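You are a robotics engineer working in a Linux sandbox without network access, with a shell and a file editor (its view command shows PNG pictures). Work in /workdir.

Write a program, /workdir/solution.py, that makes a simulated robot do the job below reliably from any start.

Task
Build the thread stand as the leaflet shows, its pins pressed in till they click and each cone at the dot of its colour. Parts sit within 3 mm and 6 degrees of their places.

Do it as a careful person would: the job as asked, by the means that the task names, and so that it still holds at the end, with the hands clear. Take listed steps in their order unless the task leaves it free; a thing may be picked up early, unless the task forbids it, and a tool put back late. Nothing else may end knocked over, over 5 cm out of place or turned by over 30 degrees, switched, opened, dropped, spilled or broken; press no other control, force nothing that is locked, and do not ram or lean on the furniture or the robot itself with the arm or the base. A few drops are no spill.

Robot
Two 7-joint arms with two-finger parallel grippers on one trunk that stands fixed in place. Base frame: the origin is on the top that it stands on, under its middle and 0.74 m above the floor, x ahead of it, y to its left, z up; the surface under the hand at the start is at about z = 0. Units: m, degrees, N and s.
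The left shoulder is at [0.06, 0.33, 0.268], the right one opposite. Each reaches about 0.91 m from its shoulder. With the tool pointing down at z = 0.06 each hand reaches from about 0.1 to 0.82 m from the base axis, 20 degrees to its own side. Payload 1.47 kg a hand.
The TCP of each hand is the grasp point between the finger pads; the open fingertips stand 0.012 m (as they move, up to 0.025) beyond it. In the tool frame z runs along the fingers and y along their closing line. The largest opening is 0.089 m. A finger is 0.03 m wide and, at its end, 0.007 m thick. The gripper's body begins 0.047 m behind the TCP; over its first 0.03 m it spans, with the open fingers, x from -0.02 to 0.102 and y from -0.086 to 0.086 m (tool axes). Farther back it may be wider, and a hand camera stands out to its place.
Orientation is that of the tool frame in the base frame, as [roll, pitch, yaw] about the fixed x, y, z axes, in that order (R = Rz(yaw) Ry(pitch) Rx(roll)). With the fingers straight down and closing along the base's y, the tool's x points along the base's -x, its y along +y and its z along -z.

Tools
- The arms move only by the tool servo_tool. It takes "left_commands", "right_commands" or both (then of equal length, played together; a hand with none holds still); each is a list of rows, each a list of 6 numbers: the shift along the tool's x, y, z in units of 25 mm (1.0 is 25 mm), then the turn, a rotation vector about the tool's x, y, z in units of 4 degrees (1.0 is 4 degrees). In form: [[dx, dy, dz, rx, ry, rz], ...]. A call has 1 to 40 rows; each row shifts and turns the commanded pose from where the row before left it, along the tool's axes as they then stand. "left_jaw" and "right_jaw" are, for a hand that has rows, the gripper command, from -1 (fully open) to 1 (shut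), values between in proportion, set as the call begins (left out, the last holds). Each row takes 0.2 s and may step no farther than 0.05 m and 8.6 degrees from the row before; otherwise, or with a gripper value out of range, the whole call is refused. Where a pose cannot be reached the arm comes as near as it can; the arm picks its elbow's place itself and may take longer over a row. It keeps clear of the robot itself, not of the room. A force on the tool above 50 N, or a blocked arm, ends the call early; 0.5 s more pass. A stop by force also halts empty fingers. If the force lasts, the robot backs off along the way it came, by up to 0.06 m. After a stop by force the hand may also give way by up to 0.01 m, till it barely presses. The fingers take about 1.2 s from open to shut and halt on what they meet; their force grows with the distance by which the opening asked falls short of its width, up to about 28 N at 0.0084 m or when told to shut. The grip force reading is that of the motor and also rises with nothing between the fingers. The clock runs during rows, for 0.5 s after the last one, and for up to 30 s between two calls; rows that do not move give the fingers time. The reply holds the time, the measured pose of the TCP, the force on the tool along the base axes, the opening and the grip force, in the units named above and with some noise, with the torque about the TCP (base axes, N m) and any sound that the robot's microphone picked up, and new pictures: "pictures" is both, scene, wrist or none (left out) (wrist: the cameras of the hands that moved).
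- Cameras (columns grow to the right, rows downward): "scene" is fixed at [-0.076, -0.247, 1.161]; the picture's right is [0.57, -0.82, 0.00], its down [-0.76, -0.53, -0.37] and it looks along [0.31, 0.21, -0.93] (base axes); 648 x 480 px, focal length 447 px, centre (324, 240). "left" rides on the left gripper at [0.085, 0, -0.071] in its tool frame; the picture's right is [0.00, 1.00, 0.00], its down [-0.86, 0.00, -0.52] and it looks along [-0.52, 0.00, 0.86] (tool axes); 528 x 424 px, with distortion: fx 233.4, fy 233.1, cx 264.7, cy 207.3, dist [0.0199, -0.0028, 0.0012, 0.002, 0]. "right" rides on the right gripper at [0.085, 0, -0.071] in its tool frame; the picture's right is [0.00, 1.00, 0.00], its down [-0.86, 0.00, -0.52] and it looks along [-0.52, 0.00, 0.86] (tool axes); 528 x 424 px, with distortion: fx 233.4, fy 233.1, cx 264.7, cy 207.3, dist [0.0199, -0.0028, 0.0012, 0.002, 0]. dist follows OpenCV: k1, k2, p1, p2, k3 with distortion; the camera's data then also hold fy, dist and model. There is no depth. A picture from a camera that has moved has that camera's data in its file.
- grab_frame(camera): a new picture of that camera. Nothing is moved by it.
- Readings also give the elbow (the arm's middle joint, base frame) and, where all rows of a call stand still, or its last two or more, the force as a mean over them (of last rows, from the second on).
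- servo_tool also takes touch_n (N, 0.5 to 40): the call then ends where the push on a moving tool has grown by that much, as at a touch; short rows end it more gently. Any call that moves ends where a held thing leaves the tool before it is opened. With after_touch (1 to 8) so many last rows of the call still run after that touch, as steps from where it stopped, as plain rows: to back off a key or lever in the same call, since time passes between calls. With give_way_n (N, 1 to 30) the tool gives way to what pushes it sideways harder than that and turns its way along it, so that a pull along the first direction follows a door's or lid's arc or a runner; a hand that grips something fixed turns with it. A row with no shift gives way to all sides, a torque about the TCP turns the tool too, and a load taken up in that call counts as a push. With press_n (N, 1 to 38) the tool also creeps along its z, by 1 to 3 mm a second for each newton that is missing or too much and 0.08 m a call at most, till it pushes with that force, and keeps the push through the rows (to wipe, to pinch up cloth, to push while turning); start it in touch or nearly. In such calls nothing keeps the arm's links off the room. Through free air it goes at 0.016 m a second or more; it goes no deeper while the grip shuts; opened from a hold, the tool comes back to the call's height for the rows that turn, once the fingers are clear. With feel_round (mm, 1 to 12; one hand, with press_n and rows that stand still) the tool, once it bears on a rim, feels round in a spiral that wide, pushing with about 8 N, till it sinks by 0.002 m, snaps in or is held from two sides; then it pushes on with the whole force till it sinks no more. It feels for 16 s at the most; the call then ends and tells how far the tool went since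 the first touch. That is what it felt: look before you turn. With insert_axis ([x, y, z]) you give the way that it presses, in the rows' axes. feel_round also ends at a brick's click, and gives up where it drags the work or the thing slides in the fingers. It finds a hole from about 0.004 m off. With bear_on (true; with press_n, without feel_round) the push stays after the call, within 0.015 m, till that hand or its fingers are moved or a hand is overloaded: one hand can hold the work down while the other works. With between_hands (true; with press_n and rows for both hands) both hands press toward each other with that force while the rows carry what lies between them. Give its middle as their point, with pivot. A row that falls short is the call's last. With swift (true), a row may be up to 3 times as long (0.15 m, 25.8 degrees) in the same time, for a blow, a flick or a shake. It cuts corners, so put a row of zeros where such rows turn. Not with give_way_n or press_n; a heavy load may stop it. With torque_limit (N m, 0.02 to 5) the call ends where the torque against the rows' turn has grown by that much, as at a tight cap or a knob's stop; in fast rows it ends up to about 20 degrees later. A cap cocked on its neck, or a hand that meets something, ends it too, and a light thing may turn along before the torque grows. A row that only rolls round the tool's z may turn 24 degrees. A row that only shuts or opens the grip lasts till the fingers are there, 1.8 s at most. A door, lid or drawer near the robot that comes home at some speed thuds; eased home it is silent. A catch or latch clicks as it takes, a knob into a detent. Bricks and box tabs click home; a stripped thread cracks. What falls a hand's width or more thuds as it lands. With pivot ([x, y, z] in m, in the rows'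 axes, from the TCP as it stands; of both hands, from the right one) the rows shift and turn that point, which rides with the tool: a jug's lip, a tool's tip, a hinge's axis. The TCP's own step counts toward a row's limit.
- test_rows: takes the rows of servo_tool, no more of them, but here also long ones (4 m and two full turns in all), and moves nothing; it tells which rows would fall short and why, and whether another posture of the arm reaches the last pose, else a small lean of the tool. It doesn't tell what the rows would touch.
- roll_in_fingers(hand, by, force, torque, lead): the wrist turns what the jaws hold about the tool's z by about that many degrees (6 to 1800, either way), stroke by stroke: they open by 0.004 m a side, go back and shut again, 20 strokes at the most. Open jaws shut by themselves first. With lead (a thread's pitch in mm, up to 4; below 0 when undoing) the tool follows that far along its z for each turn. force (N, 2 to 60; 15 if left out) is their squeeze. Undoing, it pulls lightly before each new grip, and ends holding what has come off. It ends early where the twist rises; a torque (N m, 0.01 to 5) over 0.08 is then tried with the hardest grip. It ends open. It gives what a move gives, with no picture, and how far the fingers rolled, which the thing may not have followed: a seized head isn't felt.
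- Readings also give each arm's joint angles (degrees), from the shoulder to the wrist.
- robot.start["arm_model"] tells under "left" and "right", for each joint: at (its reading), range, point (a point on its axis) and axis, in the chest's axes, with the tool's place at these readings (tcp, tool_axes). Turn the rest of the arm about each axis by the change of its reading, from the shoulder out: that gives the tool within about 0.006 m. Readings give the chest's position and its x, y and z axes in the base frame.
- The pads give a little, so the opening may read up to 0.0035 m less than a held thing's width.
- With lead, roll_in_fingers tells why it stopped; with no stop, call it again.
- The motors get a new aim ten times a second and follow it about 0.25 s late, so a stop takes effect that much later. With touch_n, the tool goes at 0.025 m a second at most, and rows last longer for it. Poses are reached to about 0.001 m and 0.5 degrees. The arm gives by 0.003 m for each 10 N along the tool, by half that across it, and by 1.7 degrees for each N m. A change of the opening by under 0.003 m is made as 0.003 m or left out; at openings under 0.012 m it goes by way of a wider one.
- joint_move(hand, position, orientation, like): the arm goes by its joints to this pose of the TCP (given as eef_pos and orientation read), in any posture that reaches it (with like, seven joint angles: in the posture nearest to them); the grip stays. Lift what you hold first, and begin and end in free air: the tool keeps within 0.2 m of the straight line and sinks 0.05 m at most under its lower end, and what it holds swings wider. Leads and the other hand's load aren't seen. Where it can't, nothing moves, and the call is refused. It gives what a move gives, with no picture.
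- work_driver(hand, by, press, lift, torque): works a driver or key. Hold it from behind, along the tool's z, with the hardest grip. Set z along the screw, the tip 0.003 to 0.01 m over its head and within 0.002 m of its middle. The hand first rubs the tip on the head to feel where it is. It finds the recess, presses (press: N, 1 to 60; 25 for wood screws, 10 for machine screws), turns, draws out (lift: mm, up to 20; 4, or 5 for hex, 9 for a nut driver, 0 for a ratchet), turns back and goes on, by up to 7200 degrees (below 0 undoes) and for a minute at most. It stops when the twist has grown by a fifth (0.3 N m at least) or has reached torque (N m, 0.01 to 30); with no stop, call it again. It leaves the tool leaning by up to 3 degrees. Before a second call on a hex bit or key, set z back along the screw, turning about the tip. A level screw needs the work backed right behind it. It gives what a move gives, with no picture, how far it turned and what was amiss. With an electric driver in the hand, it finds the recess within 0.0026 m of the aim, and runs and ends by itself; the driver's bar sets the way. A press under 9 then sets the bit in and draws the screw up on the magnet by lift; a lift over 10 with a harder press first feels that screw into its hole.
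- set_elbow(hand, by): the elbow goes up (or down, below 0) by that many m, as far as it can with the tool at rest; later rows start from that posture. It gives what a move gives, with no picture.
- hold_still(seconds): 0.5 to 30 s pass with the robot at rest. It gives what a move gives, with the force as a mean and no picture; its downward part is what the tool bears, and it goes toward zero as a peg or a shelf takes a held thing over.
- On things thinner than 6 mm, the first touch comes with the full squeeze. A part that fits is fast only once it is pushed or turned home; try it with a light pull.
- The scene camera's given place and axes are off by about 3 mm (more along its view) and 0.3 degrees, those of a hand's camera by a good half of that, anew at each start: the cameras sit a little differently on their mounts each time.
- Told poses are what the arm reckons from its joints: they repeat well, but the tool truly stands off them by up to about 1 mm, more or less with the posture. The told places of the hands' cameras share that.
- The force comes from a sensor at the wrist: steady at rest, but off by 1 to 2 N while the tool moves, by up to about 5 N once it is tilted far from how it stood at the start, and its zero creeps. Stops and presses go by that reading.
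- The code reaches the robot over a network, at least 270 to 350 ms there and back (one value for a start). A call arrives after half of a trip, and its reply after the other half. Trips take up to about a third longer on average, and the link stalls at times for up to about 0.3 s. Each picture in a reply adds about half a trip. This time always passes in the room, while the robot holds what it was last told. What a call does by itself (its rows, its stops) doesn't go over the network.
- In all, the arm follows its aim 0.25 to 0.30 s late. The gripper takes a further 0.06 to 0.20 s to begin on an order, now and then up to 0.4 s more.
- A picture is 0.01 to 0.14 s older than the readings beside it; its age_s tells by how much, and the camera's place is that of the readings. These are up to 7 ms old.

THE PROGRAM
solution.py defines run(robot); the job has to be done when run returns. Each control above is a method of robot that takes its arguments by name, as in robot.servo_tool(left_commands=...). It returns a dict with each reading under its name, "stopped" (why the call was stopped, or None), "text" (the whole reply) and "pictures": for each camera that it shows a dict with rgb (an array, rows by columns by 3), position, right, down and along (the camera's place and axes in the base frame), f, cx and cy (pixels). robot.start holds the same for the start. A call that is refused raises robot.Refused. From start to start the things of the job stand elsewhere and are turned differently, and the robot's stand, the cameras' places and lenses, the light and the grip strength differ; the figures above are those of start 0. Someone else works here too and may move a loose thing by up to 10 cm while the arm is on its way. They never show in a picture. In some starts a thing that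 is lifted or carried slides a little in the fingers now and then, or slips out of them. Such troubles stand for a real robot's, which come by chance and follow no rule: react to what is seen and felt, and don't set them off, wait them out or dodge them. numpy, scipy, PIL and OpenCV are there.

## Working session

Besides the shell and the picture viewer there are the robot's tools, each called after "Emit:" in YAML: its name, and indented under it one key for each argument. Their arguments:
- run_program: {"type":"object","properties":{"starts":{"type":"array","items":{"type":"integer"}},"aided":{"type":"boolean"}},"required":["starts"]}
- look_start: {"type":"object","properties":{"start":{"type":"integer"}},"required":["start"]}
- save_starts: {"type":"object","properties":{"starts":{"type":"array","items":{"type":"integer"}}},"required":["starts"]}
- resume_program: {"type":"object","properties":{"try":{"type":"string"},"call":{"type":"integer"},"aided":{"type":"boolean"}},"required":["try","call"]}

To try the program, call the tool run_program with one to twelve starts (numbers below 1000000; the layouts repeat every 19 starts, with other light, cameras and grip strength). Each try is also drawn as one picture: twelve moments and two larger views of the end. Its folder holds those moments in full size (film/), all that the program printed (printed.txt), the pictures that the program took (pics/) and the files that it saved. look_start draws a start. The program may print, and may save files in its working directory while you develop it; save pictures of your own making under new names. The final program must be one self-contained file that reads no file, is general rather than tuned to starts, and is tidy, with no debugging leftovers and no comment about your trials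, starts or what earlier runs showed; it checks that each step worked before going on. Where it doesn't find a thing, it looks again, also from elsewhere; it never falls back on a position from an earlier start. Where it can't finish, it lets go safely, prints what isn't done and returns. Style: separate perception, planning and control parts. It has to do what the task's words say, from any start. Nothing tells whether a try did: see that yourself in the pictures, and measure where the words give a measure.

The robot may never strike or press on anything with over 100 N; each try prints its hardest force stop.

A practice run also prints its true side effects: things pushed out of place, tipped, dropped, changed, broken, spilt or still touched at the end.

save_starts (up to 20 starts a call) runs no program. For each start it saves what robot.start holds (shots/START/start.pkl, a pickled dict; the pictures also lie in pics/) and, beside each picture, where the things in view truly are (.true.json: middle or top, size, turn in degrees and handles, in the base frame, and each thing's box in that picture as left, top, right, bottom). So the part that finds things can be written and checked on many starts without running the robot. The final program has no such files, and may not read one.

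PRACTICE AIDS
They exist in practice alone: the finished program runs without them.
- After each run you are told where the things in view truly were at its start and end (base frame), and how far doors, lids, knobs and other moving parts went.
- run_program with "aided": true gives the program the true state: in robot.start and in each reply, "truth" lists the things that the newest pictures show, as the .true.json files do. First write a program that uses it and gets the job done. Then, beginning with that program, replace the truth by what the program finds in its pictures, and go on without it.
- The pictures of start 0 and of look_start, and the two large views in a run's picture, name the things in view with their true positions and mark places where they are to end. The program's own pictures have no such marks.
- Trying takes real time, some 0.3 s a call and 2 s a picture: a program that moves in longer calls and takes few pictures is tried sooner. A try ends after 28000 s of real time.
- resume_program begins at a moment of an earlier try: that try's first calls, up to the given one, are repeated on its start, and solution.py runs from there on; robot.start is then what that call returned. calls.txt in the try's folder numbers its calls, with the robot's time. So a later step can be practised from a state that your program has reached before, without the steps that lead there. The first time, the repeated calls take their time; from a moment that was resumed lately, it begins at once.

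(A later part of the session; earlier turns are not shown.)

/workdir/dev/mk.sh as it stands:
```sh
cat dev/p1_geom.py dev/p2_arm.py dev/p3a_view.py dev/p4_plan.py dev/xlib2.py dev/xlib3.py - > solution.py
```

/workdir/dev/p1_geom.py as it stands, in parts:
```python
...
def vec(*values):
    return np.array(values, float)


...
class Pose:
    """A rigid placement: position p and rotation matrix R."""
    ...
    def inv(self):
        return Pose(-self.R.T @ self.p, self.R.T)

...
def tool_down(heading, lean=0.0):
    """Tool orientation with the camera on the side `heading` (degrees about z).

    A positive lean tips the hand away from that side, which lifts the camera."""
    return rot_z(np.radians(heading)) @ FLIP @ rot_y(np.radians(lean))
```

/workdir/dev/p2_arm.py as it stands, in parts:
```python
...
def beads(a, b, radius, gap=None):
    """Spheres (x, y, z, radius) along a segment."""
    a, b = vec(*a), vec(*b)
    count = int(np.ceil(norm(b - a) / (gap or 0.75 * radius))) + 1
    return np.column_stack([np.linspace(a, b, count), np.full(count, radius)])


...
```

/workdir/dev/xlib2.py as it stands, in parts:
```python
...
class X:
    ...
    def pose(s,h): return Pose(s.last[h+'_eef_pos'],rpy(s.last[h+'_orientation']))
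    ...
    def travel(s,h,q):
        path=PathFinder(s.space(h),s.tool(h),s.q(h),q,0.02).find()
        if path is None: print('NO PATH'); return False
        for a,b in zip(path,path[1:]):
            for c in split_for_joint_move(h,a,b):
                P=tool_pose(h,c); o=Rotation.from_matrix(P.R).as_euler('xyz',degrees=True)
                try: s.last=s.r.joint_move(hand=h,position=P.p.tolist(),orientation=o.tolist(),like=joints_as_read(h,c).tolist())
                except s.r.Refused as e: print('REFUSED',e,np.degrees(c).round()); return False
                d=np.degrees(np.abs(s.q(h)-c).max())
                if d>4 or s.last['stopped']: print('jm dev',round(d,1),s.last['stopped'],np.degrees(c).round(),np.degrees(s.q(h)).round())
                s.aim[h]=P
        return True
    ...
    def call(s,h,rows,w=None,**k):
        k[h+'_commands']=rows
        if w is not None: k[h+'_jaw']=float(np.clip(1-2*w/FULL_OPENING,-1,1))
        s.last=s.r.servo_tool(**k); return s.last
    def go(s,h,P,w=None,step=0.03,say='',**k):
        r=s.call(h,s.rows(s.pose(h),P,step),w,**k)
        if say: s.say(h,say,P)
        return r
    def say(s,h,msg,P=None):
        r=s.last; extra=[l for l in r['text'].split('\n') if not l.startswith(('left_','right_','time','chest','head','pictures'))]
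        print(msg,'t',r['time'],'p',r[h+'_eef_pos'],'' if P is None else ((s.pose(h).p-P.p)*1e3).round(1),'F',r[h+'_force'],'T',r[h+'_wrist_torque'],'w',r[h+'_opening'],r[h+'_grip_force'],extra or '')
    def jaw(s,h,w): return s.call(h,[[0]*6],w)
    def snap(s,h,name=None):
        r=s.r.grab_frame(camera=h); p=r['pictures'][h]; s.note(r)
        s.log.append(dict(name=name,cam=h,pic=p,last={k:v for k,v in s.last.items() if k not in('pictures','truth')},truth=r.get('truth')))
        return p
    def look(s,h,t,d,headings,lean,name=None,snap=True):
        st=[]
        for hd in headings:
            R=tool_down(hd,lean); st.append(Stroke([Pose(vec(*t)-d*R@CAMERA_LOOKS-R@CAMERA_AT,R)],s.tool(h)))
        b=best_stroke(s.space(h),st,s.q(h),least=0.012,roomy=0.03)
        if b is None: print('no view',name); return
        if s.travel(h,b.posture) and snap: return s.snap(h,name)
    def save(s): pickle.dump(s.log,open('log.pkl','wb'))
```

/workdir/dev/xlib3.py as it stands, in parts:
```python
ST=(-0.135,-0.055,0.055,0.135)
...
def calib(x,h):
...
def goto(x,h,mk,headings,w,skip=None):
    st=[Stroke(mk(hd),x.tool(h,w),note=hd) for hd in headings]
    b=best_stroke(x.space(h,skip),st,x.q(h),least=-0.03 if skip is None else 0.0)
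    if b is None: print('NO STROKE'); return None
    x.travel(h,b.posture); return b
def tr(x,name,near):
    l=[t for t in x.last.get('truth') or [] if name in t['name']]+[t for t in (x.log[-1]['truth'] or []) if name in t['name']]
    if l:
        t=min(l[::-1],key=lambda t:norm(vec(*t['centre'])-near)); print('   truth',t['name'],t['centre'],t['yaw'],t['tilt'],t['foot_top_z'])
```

View /workdir/view/a.png

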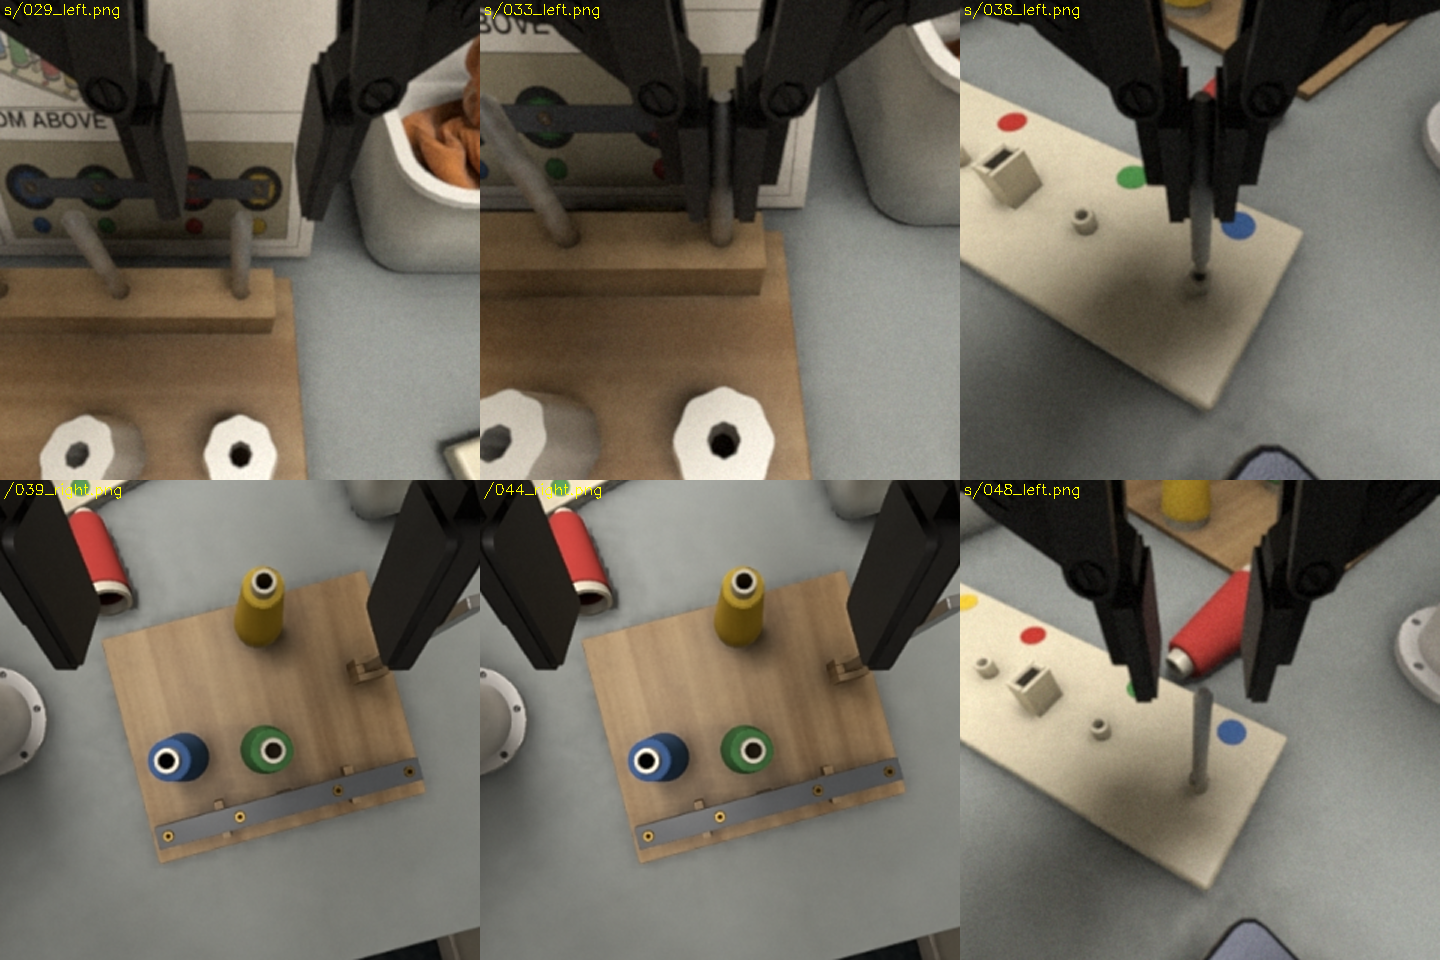

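```bash
cd /workdir
python3 - <<'E'
s=open('dev/xlib2.py').read()
s=s.replace("""        r=s.last; extra=[l for l in r['text'].split('\\n') if not l.startswith(('left_','right_','time','chest','head','pictures'))]
        print(msg,'t',r['time'],'p',r[h+'_eef_pos'],'' if P is None else ((s.pose(h).p-P.p)*1e3).round(1),'F',r[h+'_force'],'T',r[h+'_wrist_torque'],'w',r[h+'_opening'],r[h+'_grip_force'],extra or '')""",
"""        r=s.last; extra=[l.replace('the force on the tool changed by as much as was asked','TOUCH').split('; the commanded')[0] for l in r['text'].split('\\n') if not l.startswith(('left','right','time','chest','head','pictures'))]
        print(msg,'t',r['time'],'z',r[h+'_eef_pos'][2],'' if P is None else ((s.pose(h).p-P.p)*1e3).round(1),'F',r[h+'_force'],'w',r[h+'_opening'],r[h+'_grip_force'],extra or '')""")
s=s.replace("if d>4 or","if d>12 or").replace("""        if s.travel(h,b.posture) and snap: return s.snap(h,name)""","""        if s.travel(h,b.posture) and snap: return s.snap(h,name)
    def add(s,name,c,size): s.things.setdefault(name,[]).append(dict(centre=list(c),size=size,tilt=0,yaw=0))""")
open('dev/xlib2.py','w').write(s)
s=open('dev/xlib3.py').read()
s=s[:s.index('def tr(')]+'''def tr(x,name,B):
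    for t in x.log[-1]['truth'] or []:
        c=B.inv()@t['centre']
        if name in t['name'] and abs(c[1])<0.08 and abs(c[0])<0.2: print('   truth',t['name'],(c*1e3).round(),t['yaw'],t['tilt'],t['foot_top_z'])
'''
open('dev/xlib3.py','w').write(s)
E
sh dev/mk.sh <<'E'
def run(robot):
    x=X(robot); A=range(0,360,15); h='left'; T=x.things
    BR,MR=calib(x,'right')
    x.look('right',(0.33,-0.42,0),0.42,A,30,'trayR')
    B,M=calib(x,h); y=np.degrees(B.yaw)
    def pick(p,w,heads,up,held,name):
        b=goto(x,h,lambda hd:[Pose(p+[0,0,up],tool_down(hd)),Pose(p,tool_down(hd))],heads,w)
        x.jaw(h,w); x.snap(h,name+' pre'); x.go(h,b.poses[1]); x.go(h,b.poses[1]); x.jaw(h,0); x.say(h,name+' gripped')
        x.go(h,b.poses[0]); x.held[h]=held; return b.poses[0].R
    def hover(s,w,name,heads=A,up=0.006):
        b=goto(x,h,lambda hd:[Pose(s+[0,0,0.04],tool_down(hd)),Pose(s+[0,0,0.02],tool_down(hd))],heads,w)
        R=b.poses[0].R; x.go(h,Pose(s+[0,0,up],R)); x.go(h,Pose(s+[0,0,up],R),say='hover'); x.snap(h,name+' hover'); return R
    def leave(s,R,w,name,up=0.04):
        x.jaw(h,w); x.held[h]=None; x.go(h,Pose(s+[0,0,up],R)); x.snap(h,name+' done')
    for k,off in ((0,0),(1,0.001),(2,0.0018),(3,0.003)):
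        pick(vec(0.5,0.164+0.067*k,0.094),0.04,[180,165,195],0.08,beads((0,0,0.03),(0,0,0.082),0.005),'pin')
        s=B@[ST[k]+off,0,0.029+0.085]; R=hover(s,0.009,'pin')
        x.go(h,Pose(s-[0,0,0.004],R),step=0.002,touch_n=4,say='touch')
        if x.last['stopped']: x.call(h,[[0]*6]*3,press_n=12,feel_round=4); x.say(h,'feel')
        s=x.pose(h).p; s[2]=0.114
        x.go(h,Pose(s-[0,0,0.018],R),step=0.001,touch_n=18,say='push')
        leave(s,R,0.03,'pin',0.06); x.add('pin',B@[ST[k],0,0.057],[0.009,0.009,0.114]); tr(x,'base',B)
    for k,(p,off) in enumerate(zip(((0.333,0.21),(0.333,0.32),(0.245,0.21),(0.245,0.32)),(0,0.001,0.002,0.003))):
        pick(vec(*p,0.0105+0.0221),0.068,A,0.07,beads((-0.015,0,0.015),(0.015,0,0.015),0.012),'pad')
        s=B@[ST[k]+off,0,0.114+0.0236]; R=hover(s,0.054,'pad',[y+90,y-90,y+75,y-75]*0+[y,y+180,y+15,y+195,y-15,y+165])
        x.go(h,Pose(s-[0,0,0.066],R),step=0.005,touch_n=3,say='touch')
        leave(s,R,0.066,'pad'); tr(x,'pad',B)
    for k,(p,off) in enumerate(zip(((0.42,0.164),(0.42,0.231),(0.42,0.365)),(0,0.001,0.002))):
        pick(vec(*p,0.029+0.024),0.05,A,0.08,beads((0,0,0.025),(0,0,0.025),0.019),'holder')
        s=B@[ST[k]+off,0,0.114+0.044]; R=hover(s,0.032,'holder',[y,y+180,y+15,y+195,y-15,y+165])
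        x.go(h,Pose(s-[0,0,0.095],R),step=0.005,touch_n=4,say='touch')
        leave(s,R,0.045,'holder'); tr(x,'holder',B)
    x.look(h,B@[0,0,0.05],0.3,[y+90,y-90,y+70,y+110],0,'all'); x.look(h,(0.3,0.2,0),0.4,A,30,'tray')
    h='right'; B=BR
    for k,n in ((0,'blue'),(1,'green'),(3,'yellow')):
        p=vec(*T[n+' overlocking cone'][0]['centre'])+[0,0,0.04]
        pick(p,0.065,A,0.13,beads((0,0,0.03),(0,0,0.07),0.027),'cone')
        s=B@[ST[k]+0.001*k,0,0.114+0.095]; R=hover(s,0.04,'cone',[y+90,y-90,y+75,y-75,y,y+180])
        x.go(h,Pose(s-[0,0,0.095],R),step=0.005,touch_n=4,say='touch')
        leave(s,R,0.06,'cone',0.0); tr(x,'cone',B)
    pick(vec(0.49,-0.385,0.197),0.04,[0,180],0.06,beads((0,0,0.03),(0,0,0.18),0.009),'mast')
    s=B@[0,0,0.047+0.188]; R=hover(s,0.008,'mast',[y+90,y-90])
    x.go(h,Pose(s-[0,0,0.006],R),step=0.002,touch_n=4,say='touch')
    x.go(h,Pose(s-[0,0,0.036],R),step=0.002,touch_n=8,say='push'); x.go(h,Pose(s-[0,0,0.04],R),step=0.001,touch_n=8,say='push')
    leave(s,R,0.04,'mast'); tr(x,'mast',B)
    pick(vec(0.365,-0.506,0.036+0.012),0.05,[0,180],0.1,beads((-0.14,0,0.018),(0.14,0,0.018),0.013),'guide')
    s=B@[0,0,0.217+0.038]; R=hover(s,0.023,'guide',[y,y+180])
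    x.look('left',B@[0,0,0.21],0.2,[y+90,y+70,y+110],-40,'guide side')
    x.go(h,Pose(s-[0,0,0.006],R),step=0.002,touch_n=4,say='touch')
    x.go(h,Pose(s-[0,0,0.026],R),step=0.002,touch_n=8,say='push'); x.go(h,Pose(s-[0,0,0.03],R),step=0.001,touch_n=8,say='push')
    leave(s,R,0.05,'guide'); tr(x,'guide',B); tr(x,'mast',B); x.snap('left','end')
_run=run
def run(robot):
    global X
    X0=X; keep=[]
    def X(r): keep.append(X0(r)); return keep[0]
    try: _run(robot)
    finally: keep[0].save()
E
```

```text
(no output)
```

Emit:
run_program:
  starts: [5]
  aided: true

```text
start 5: the program crashed; ended at 398 s after 226 calls; force stops 0; side effects: cs green is still touched; picture: runs/007_start5/film.png
truly, at the start (base frame, m): thread stand base middle [0.273, -0.044, 0.024], turned 15.0 degrees; felt pad middle [0.245, 0.32, 0.013], turned -90.0 degrees; cone holder middle [0.42, 0.365, 0.029], turned -90.0 degrees; blue overlocking cone middle [0.266, -0.428, 0.064], turned 119.0 degrees; felt pad middle [0.245, 0.21, 0.013], turned -90.0 degrees; cone holder middle [0.451, 0.505, 0.02], turned 170.0 degrees; green overlocking cone middle [0.356, -0.443, 0.064], turned -107.0 degrees; felt pad middle [0.333, 0.32, 0.013], turned -90.0 degrees; cone holder middle [0.42, 0.231, 0.029], turned -90.0 degrees; red overlocking cone middle [0.228, -0.186, 0.022], turned 0.0 degrees; felt pad middle [0.333, 0.21, 0.013], turned -90.0 degrees; cone holder middle [0.42, 0.164, 0.029], turned -90.0 degrees; yellow overlocking cone middle [0.386, -0.301, 0.064], turned -9.0 degrees; guide mast middle [0.49, -0.385, 0.109], turned -90.0 degrees; thread guide middle [0.365, -0.506, 0.023], turned 0.0 degrees; spool pin middle [0.5, 0.365, 0.057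], turned -90.0 degrees
truly, at the end (base frame, m): thread stand base middle [0.273, -0.044, 0.024], turned 15.0 degrees; felt pad middle [0.402, -0.004, 0.021], turned 119.0 degrees; cone holder middle [0.325, -0.024, 0.049], turned -90.0 degrees; blue overlocking cone middle [0.14, -0.072, 0.08], turned -166.0 degrees; felt pad middle [0.316, 0.019, 0.021], turned 147.0 degrees; cone holder middle [0.451, 0.505, 0.02], turned 170.0 degrees; green overlocking cone middle [0.356, -0.443, 0.194], turned -107.0 degrees; felt pad middle [0.218, -0.053, 0.021], turned -69.0 degrees; cone holder middle [0.218, -0.051, 0.049], turned -90.0 degrees; red overlocking cone middle [0.228, -0.186, 0.022], turned 0.0 degrees; felt pad middle [0.142, -0.072, 0.021], turned -73.0 degrees; yellow overlocking cone middle [0.386, -0.301, 0.064], turned -9.0 degrees; guide mast middle [0.49, -0.385, 0.109], turned -90.0 degrees; thread guide middle [0.365, -0.506, 0.023], turned 0.0 degrees; spool pin middle [0.402, -0.004, 0.066], turned -103.0 degrees; spool pin middle [0.325, -0.024, 0.066], turned -105.0 degrees
0.0529  F [-0.1, -0.5, 0.8] w 0.0325 28.1 
hover t 292.8 z 0.1632 [ 0.6 -0.1 -0.6] F [-0.5, -0.5, 0.5] w 0.0325 28.0 
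touch t 298.2 z 0.0728 [ 0.7  0.4 10. ] F [-0.7, -0.1, 1.3] w 0.0325 28.2 ['stopped in row 21 (left hand): TOUCH']
   truth cone holder [-134.    0.   49.] -90.0 0 [0.029, 0.069]
holder gripped t 311.6 z 0.0532  F [-0.5, -0.7, 0.7] w 0.0325 27.8 
hover t 320.5 z 0.1643 [-0.8 -1.2  0.5] F [-0.5, -0.2, 0.4] w 0.0325 27.9 
touch t 326.0 z 0.0732 [ 0.1  0.  10.4] F [-0.9, -0.9, 1.6] w 0.0325 28.3 ['stopped in row 21 (left hand): TOUCH']
   truth cone holder [-54.   1.  49.] -90.0 1 [0.029, 0.069]
   truth cone holder [-134.    0.   49.] -90.0 0 [0.029, 0.069]
holder gripped t 341.1 z 0.0533  F [-0.5, -0.5, 0.4] w 0.0325 27.7 
hover t 347.2 z 0.1638 [-0.1 -0.7  0. ] F [-0.3, -0.4, 0.0] w 0.0325 27.6 
touch t 352.7 z 0.0733 [-0.1 -0.2 10.5] F [-0.4, -0.2, 1.0] w 0.0325 27.8 ['stopped in row 21 (left hand): TOUCH']
   truth cone holder [56. -0. 49.] -90.0 0 [0.029, 0.069]
   truth cone holder [-54.   1.  49.] -90.0 1 [0.029, 0.069]
   truth cone holder [-134.    0.   49.] -90.0 0 [0.029, 0.069]
cone gripped t 370.4 z 0.1043  F [0.1, 0.1, -0.5] w 0.0417 27.7 
hover t 376.8 z 0.2162 [-0.2  0.6  1.1] F [0.2, 0.3, -1.5] w 0.0417 27.8 
touch t 382.4 z 0.1197 [-0.1  0.6  5.6] F [0.1, -0.2, -0.4] w 0.0412 28.4 ['stopped in row 21 (right hand): TOUCH']
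   truth cone holder [56.  0. 49.] -90.0 0 [0.029, 0.069]
   truth blue overlocking cone [-135.    0.   80.] -166.0 0 [0.025, 0.135]
   truth cone holder [-55.   1.  49.] -90.0 1 [0.029, 0.069]
   truth cone holder [-134.   -0.   49.] -90.0 0 [0.029, 0.069]
cone gripped t 396.5 z 0.104  F [0.1, 0.0, -0.5] w 0.0417 27.5 
NO STROKE
Traceback (most recent call last):
  File "solution.py", line 962, in run
    try: _run(robot)
         ~~~~^^^^^^^
  File "solution.py", line 943, in run
    s=B@[ST[k]+0.001*k,0,0.114+0.095]; R=hover(s,0.04,'cone',[y+90,y-90,y+75,y-75,y,y+180])
                                         ~~~~~^^^^^^^^^^^^^^^^^^^^^^^^^^^^^^^^^^^^^^^^^^^^^
  File "solution.py", line 917, in hover
    R=b.poses[0].R; x.go(h,Pose(s+[0,0,up],R)); x.go(h,Pose(s+[0,0,up],R),say='hover'); x.snap(h,name+' hover'); return R
      ^^^^^^^
AttributeError: 'NoneType' object has no attribute 'poses'
```

```bash
cd /workdir; cat runs/007*/printed.txt | cut -c1-260 | head -62
```

```text
calib right [-0.36 -0.02  0.15  0.    0.   -9.33 -0.53 -2.31  2.76 -1.72 -3.13  3.8 ] 0.15
calib left [-0.76  0.17 -0.24  0.    0.   -5.29  1.44 -0.79 -1.2   0.47 -0.7   0.47] 0.29
pin gripped t 51.4 z 0.0939  F [0.0, -0.2, 0.3] w 0.0087 28.1 
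hover t 57.1 z 0.1198 [0.6 0.1 0. ] F [-0.3, -0.5, -0.3] w 0.0087 28.4 
touch t 59.8 z 0.111 [-0.1 -0.3  1.2] F [0.5, 0.0, 1.8] w 0.0087 27.7 
push t 63.7 z 0.1019 [ 0.1 -1.   5.9] F [1.3, 4.0, 15.7] w 0.0087 27.7 ['heard: snap']
   truth thread stand base [ 1. -6. 24.] 15.0 0 [0.0, 0.047]
pin gripped t 77.3 z 0.0943  F [-0.3, -0.5, 0.3] w 0.0087 27.6 
hover t 84.2 z 0.1198 [ 0.2 -0.8  0. ] F [0.1, -0.2, -0.1] w 0.0087 28.1 
touch t 87.2 z 0.111 [0.2 0.1 1.2] F [-0.1, -1.4, -1.8] w 0.0087 28.2 ['stopped in row 6 (left hand): TOUCH']
feel t 90.5 z 0.102  F [0.0, 0.1, 1.1] w 0.0087 27.5 ['the left tool went since the first touch: [0.0009, -0.0016, -0.0051]', 'heard: snap', 'stopped in row 3 (left hand): it sank and bears again, or is held from two sides']
push t 92.5 z 0.1018 [ 1.7 -1.5  5.8] F [-0.4, 2.9, 14.5] w 0.0087 27.8 
   truth thread stand base [ 1. -6. 24.] 15.0 0 [0.0, 0.047]
pin gripped t 104.8 z 0.0938  F [-0.1, -0.4, 0.0] w 0.0087 27.7 
hover t 112.3 z 0.1206 [0.5 0.1 0.8] F [0.2, -0.2, -0.2] w 0.0087 28.0 
touch t 114.8 z 0.1135 [0.9 0.4 3.7] F [-0.3, -0.1, 1.0] w 0.0087 28.4 ['stopped in row 6 (left hand): TOUCH']
feel t 119.0 z 0.1013  F [0.3, 0.0, 1.4] w 0.0087 27.8 ['the left tool went since the first touch: [-0.0019, 0.0, -0.0122]', 'heard: snap', 'stopped in row 3 (left hand): it sank and bears again, or is held from two sides']
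push t 121.1 z 0.1011 [ 0.8 -0.9  5.1] F [-2.1, 3.0, 11.5] w 0.0087 28.0 
   truth thread stand base [ 1. -6. 24.] 15.0 0 [0.0, 0.047]
pin gripped t 134.5 z 0.0941  F [0.3, -1.0, 0.4] w 0.0087 27.3 
hover t 141.6 z 0.1201 [-0.7  0.5  0.3] F [-0.2, -0.5, -0.3] w 0.0087 27.6 
touch t 144.2 z 0.1139 [ 0.6 -1.   4.1] F [-0.8, 0.0, 0.6] w 0.0087 28.0 ['stopped in row 6 (left hand): TOUCH']
feel t 150.5 z 0.102  F [0.6, -1.0, -1.5] w 0.0087 28.5 ['the left tool went since the first touch: [-0.0043, -0.0002, -0.012]', 'heard: snap', 'stopped in row 3 (left hand): it sank and bears again, or is held from two sides']
push t 152.6 z 0.1016 [ 0.9 -0.2  5.6] F [-1.6, 1.7, 8.4] w 0.0087 27.5 
   truth thread stand base [ 1. -6. 24.] 15.0 0 [0.0, 0.047]
pad gripped t 165.1 z 0.0337  F [-2.7, 0.9, 5.8] w 0.0395 24.9 
hover t 171.1 z 0.1438 [ 0.6 -0.1  0.4] F [-0.3, -0.2, -0.1] w 0.0392 24.7 
touch t 175.5 z 0.0716 [0.  0.2 0.2] F [0.1, -0.6, 0.5] w 0.0392 24.6 
   truth felt pad [-134.   -1.   21.] -74.0 0 [0.017, 0.025]
pad gripped t 190.0 z 0.0343  F [-1.9, -0.7, 7.4] w 0.0395 24.8 
hover t 198.5 z 0.1435 [-0.3 -0.1  0.1] F [-0.4, -0.3, 0.1] w 0.0395 24.2 
touch t 202.7 z 0.0712 [-0.  -0.2 -0.2] F [-0.4, -0.6, 0.0] w 0.0395 23.9 
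   truth felt pad [-55.  -1.  21.] -69.0 0 [0.017, 0.025]
   truth felt pad [-134.   -1.   21.] -74.0 0 [0.017, 0.025]
pad gripped t 218.3 z 0.0339  F [-0.5, -0.2, 4.9] w 0.0395 24.5 
REFUSED it found no way there; nothing moved [-119.  -19.   66.   40.  -66.    2.  -86.]
hover t 225.7 z 0.1367 [-11.3  44.2  -6.7] F [-0.3, -0.3, 0.2] w 0.0392 25.1 
touch t 227.4 z 0.1326 [-10.8  42.5  61.2] F [-0.3, -0.2, 0.1] w 0.0392 24.7 
   truth felt pad [58. 44. 21.] 147.0 0 [0.017, 0.025]
   truth felt pad [-55.  -1.  21.] -69.0 0 [0.017, 0.025]
   truth felt pad [-134.   -1.   21.] -74.0 0 [0.017, 0.025]
jm dev 174.0 None [-151.  -31.   84.   52.  -51.  -82.   -7.] [ 12. -27. -41.  49. 123.  21. 148.]
jm dev 179.7 None [-133.   -5.   96.   41.   10.  -74.  -43.] [ -38.  -24.    1.   42. -170.   50.  128.]
pad gripped t 260.3 z 0.0341  F [-0.7, 0.2, 4.3] w 0.0395 24.3 
hover t 266.7 z 0.1436 [0.1 0.  0.2] F [-0.2, -0.3, 0.8] w 0.0395 24.2 
touch t 271.1 z 0.0715 [-0.1  0.1  0.1] F [-0.2, -0.2, 0.8] w 0.0395 24.2 
   truth felt pad [136.  -0.  21.] 119.0 0 [0.017, 0.025]
   truth felt pad [58. 44. 21.] 147.0 0 [0.017, 0.025]
   truth felt pad [-55.  -1.  21.] -69.0 0 [0.017, 0.025]
   truth felt pad [-134.   -1.   21.] -74.0 0 [0.017, 0.025]
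holder gripped t 284.4 z 0.0529  F [-0.1, -0.5, 0.8] w 0.0325 28.1 
hover t 292.8 z 0.1632 [ 0.6 -0.1 -0.6] F [-0.5, -0.5, 0.5] w 0.0325 28.0 
touch t 298.2 z 0.0728 [ 0.7  0.4 10. ] F [-0.7, -0.1, 1.3] w 0.0325 28.2 ['stopped in row 21 (left hand): TOUCH']
   truth cone holder [-134.    0.   49.] -90.0 0 [0.029, 0.069]
holder gripped t 311.6 z 0.0532  F [-0.5, -0.7, 0.7] w 0.0325 27.8 
hover t 320.5 z 0.1643 [-0.8 -1.2  0.5] F [-0.5, -0.2, 0.4] w 0.0325 27.9 
touch t 326.0 z 0.0732 [ 0.1  0.  10.4] F [-0.9, -0.9, 1.6] w 0.0325 28.3 ['stopped in row 21 (left hand): TOUCH']
   truth cone holder [-54.   1.  49.] -90.0 1 [0.029, 0.069]
   truth cone holder [-134.    0.   49.] -90.0 0 [0.029, 0.069]
holder gripped t 341.1 z 0.0533  F [-0.5, -0.5, 0.4] w 0.0325 27.7 
hover t 347.2 z 0.1638 [-0.1 -0.7  0. ] F [-0.3, -0.4, 0.0] w 0.0325 27.6 
touch t 352.7 z 0.0733 [-0.1 -0.2 10.5] F [-0.4, -0.2, 1.0] w 0.0325 27.8 ['stopped in row 21 (left hand): TOUCH']
```

```bash
cd /workdir; ls; ls dev runs; cat dev/mk.sh
```

```text
dev
pics
runs
shots
solution.py
start0
view
dev:
cam.py
hull.py
kin0.py
lay.py
mk.sh
mont.py
p1_geom.py
p2_arm.py
p3a_view.py
p4_plan.py
rect.py
t1.py
t2.py
vt.py
xlib.py
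xlib2.py
xlib3.py

runs:
002_start1
003_start0
004_start0
005_start2
005_start5
006_start5
007_start5
cat dev/p1_geom.py dev/p2_arm.py dev/p3a_view.py dev/p4_plan.py dev/xlib2.py dev/xlib3.py - > solution.py
```

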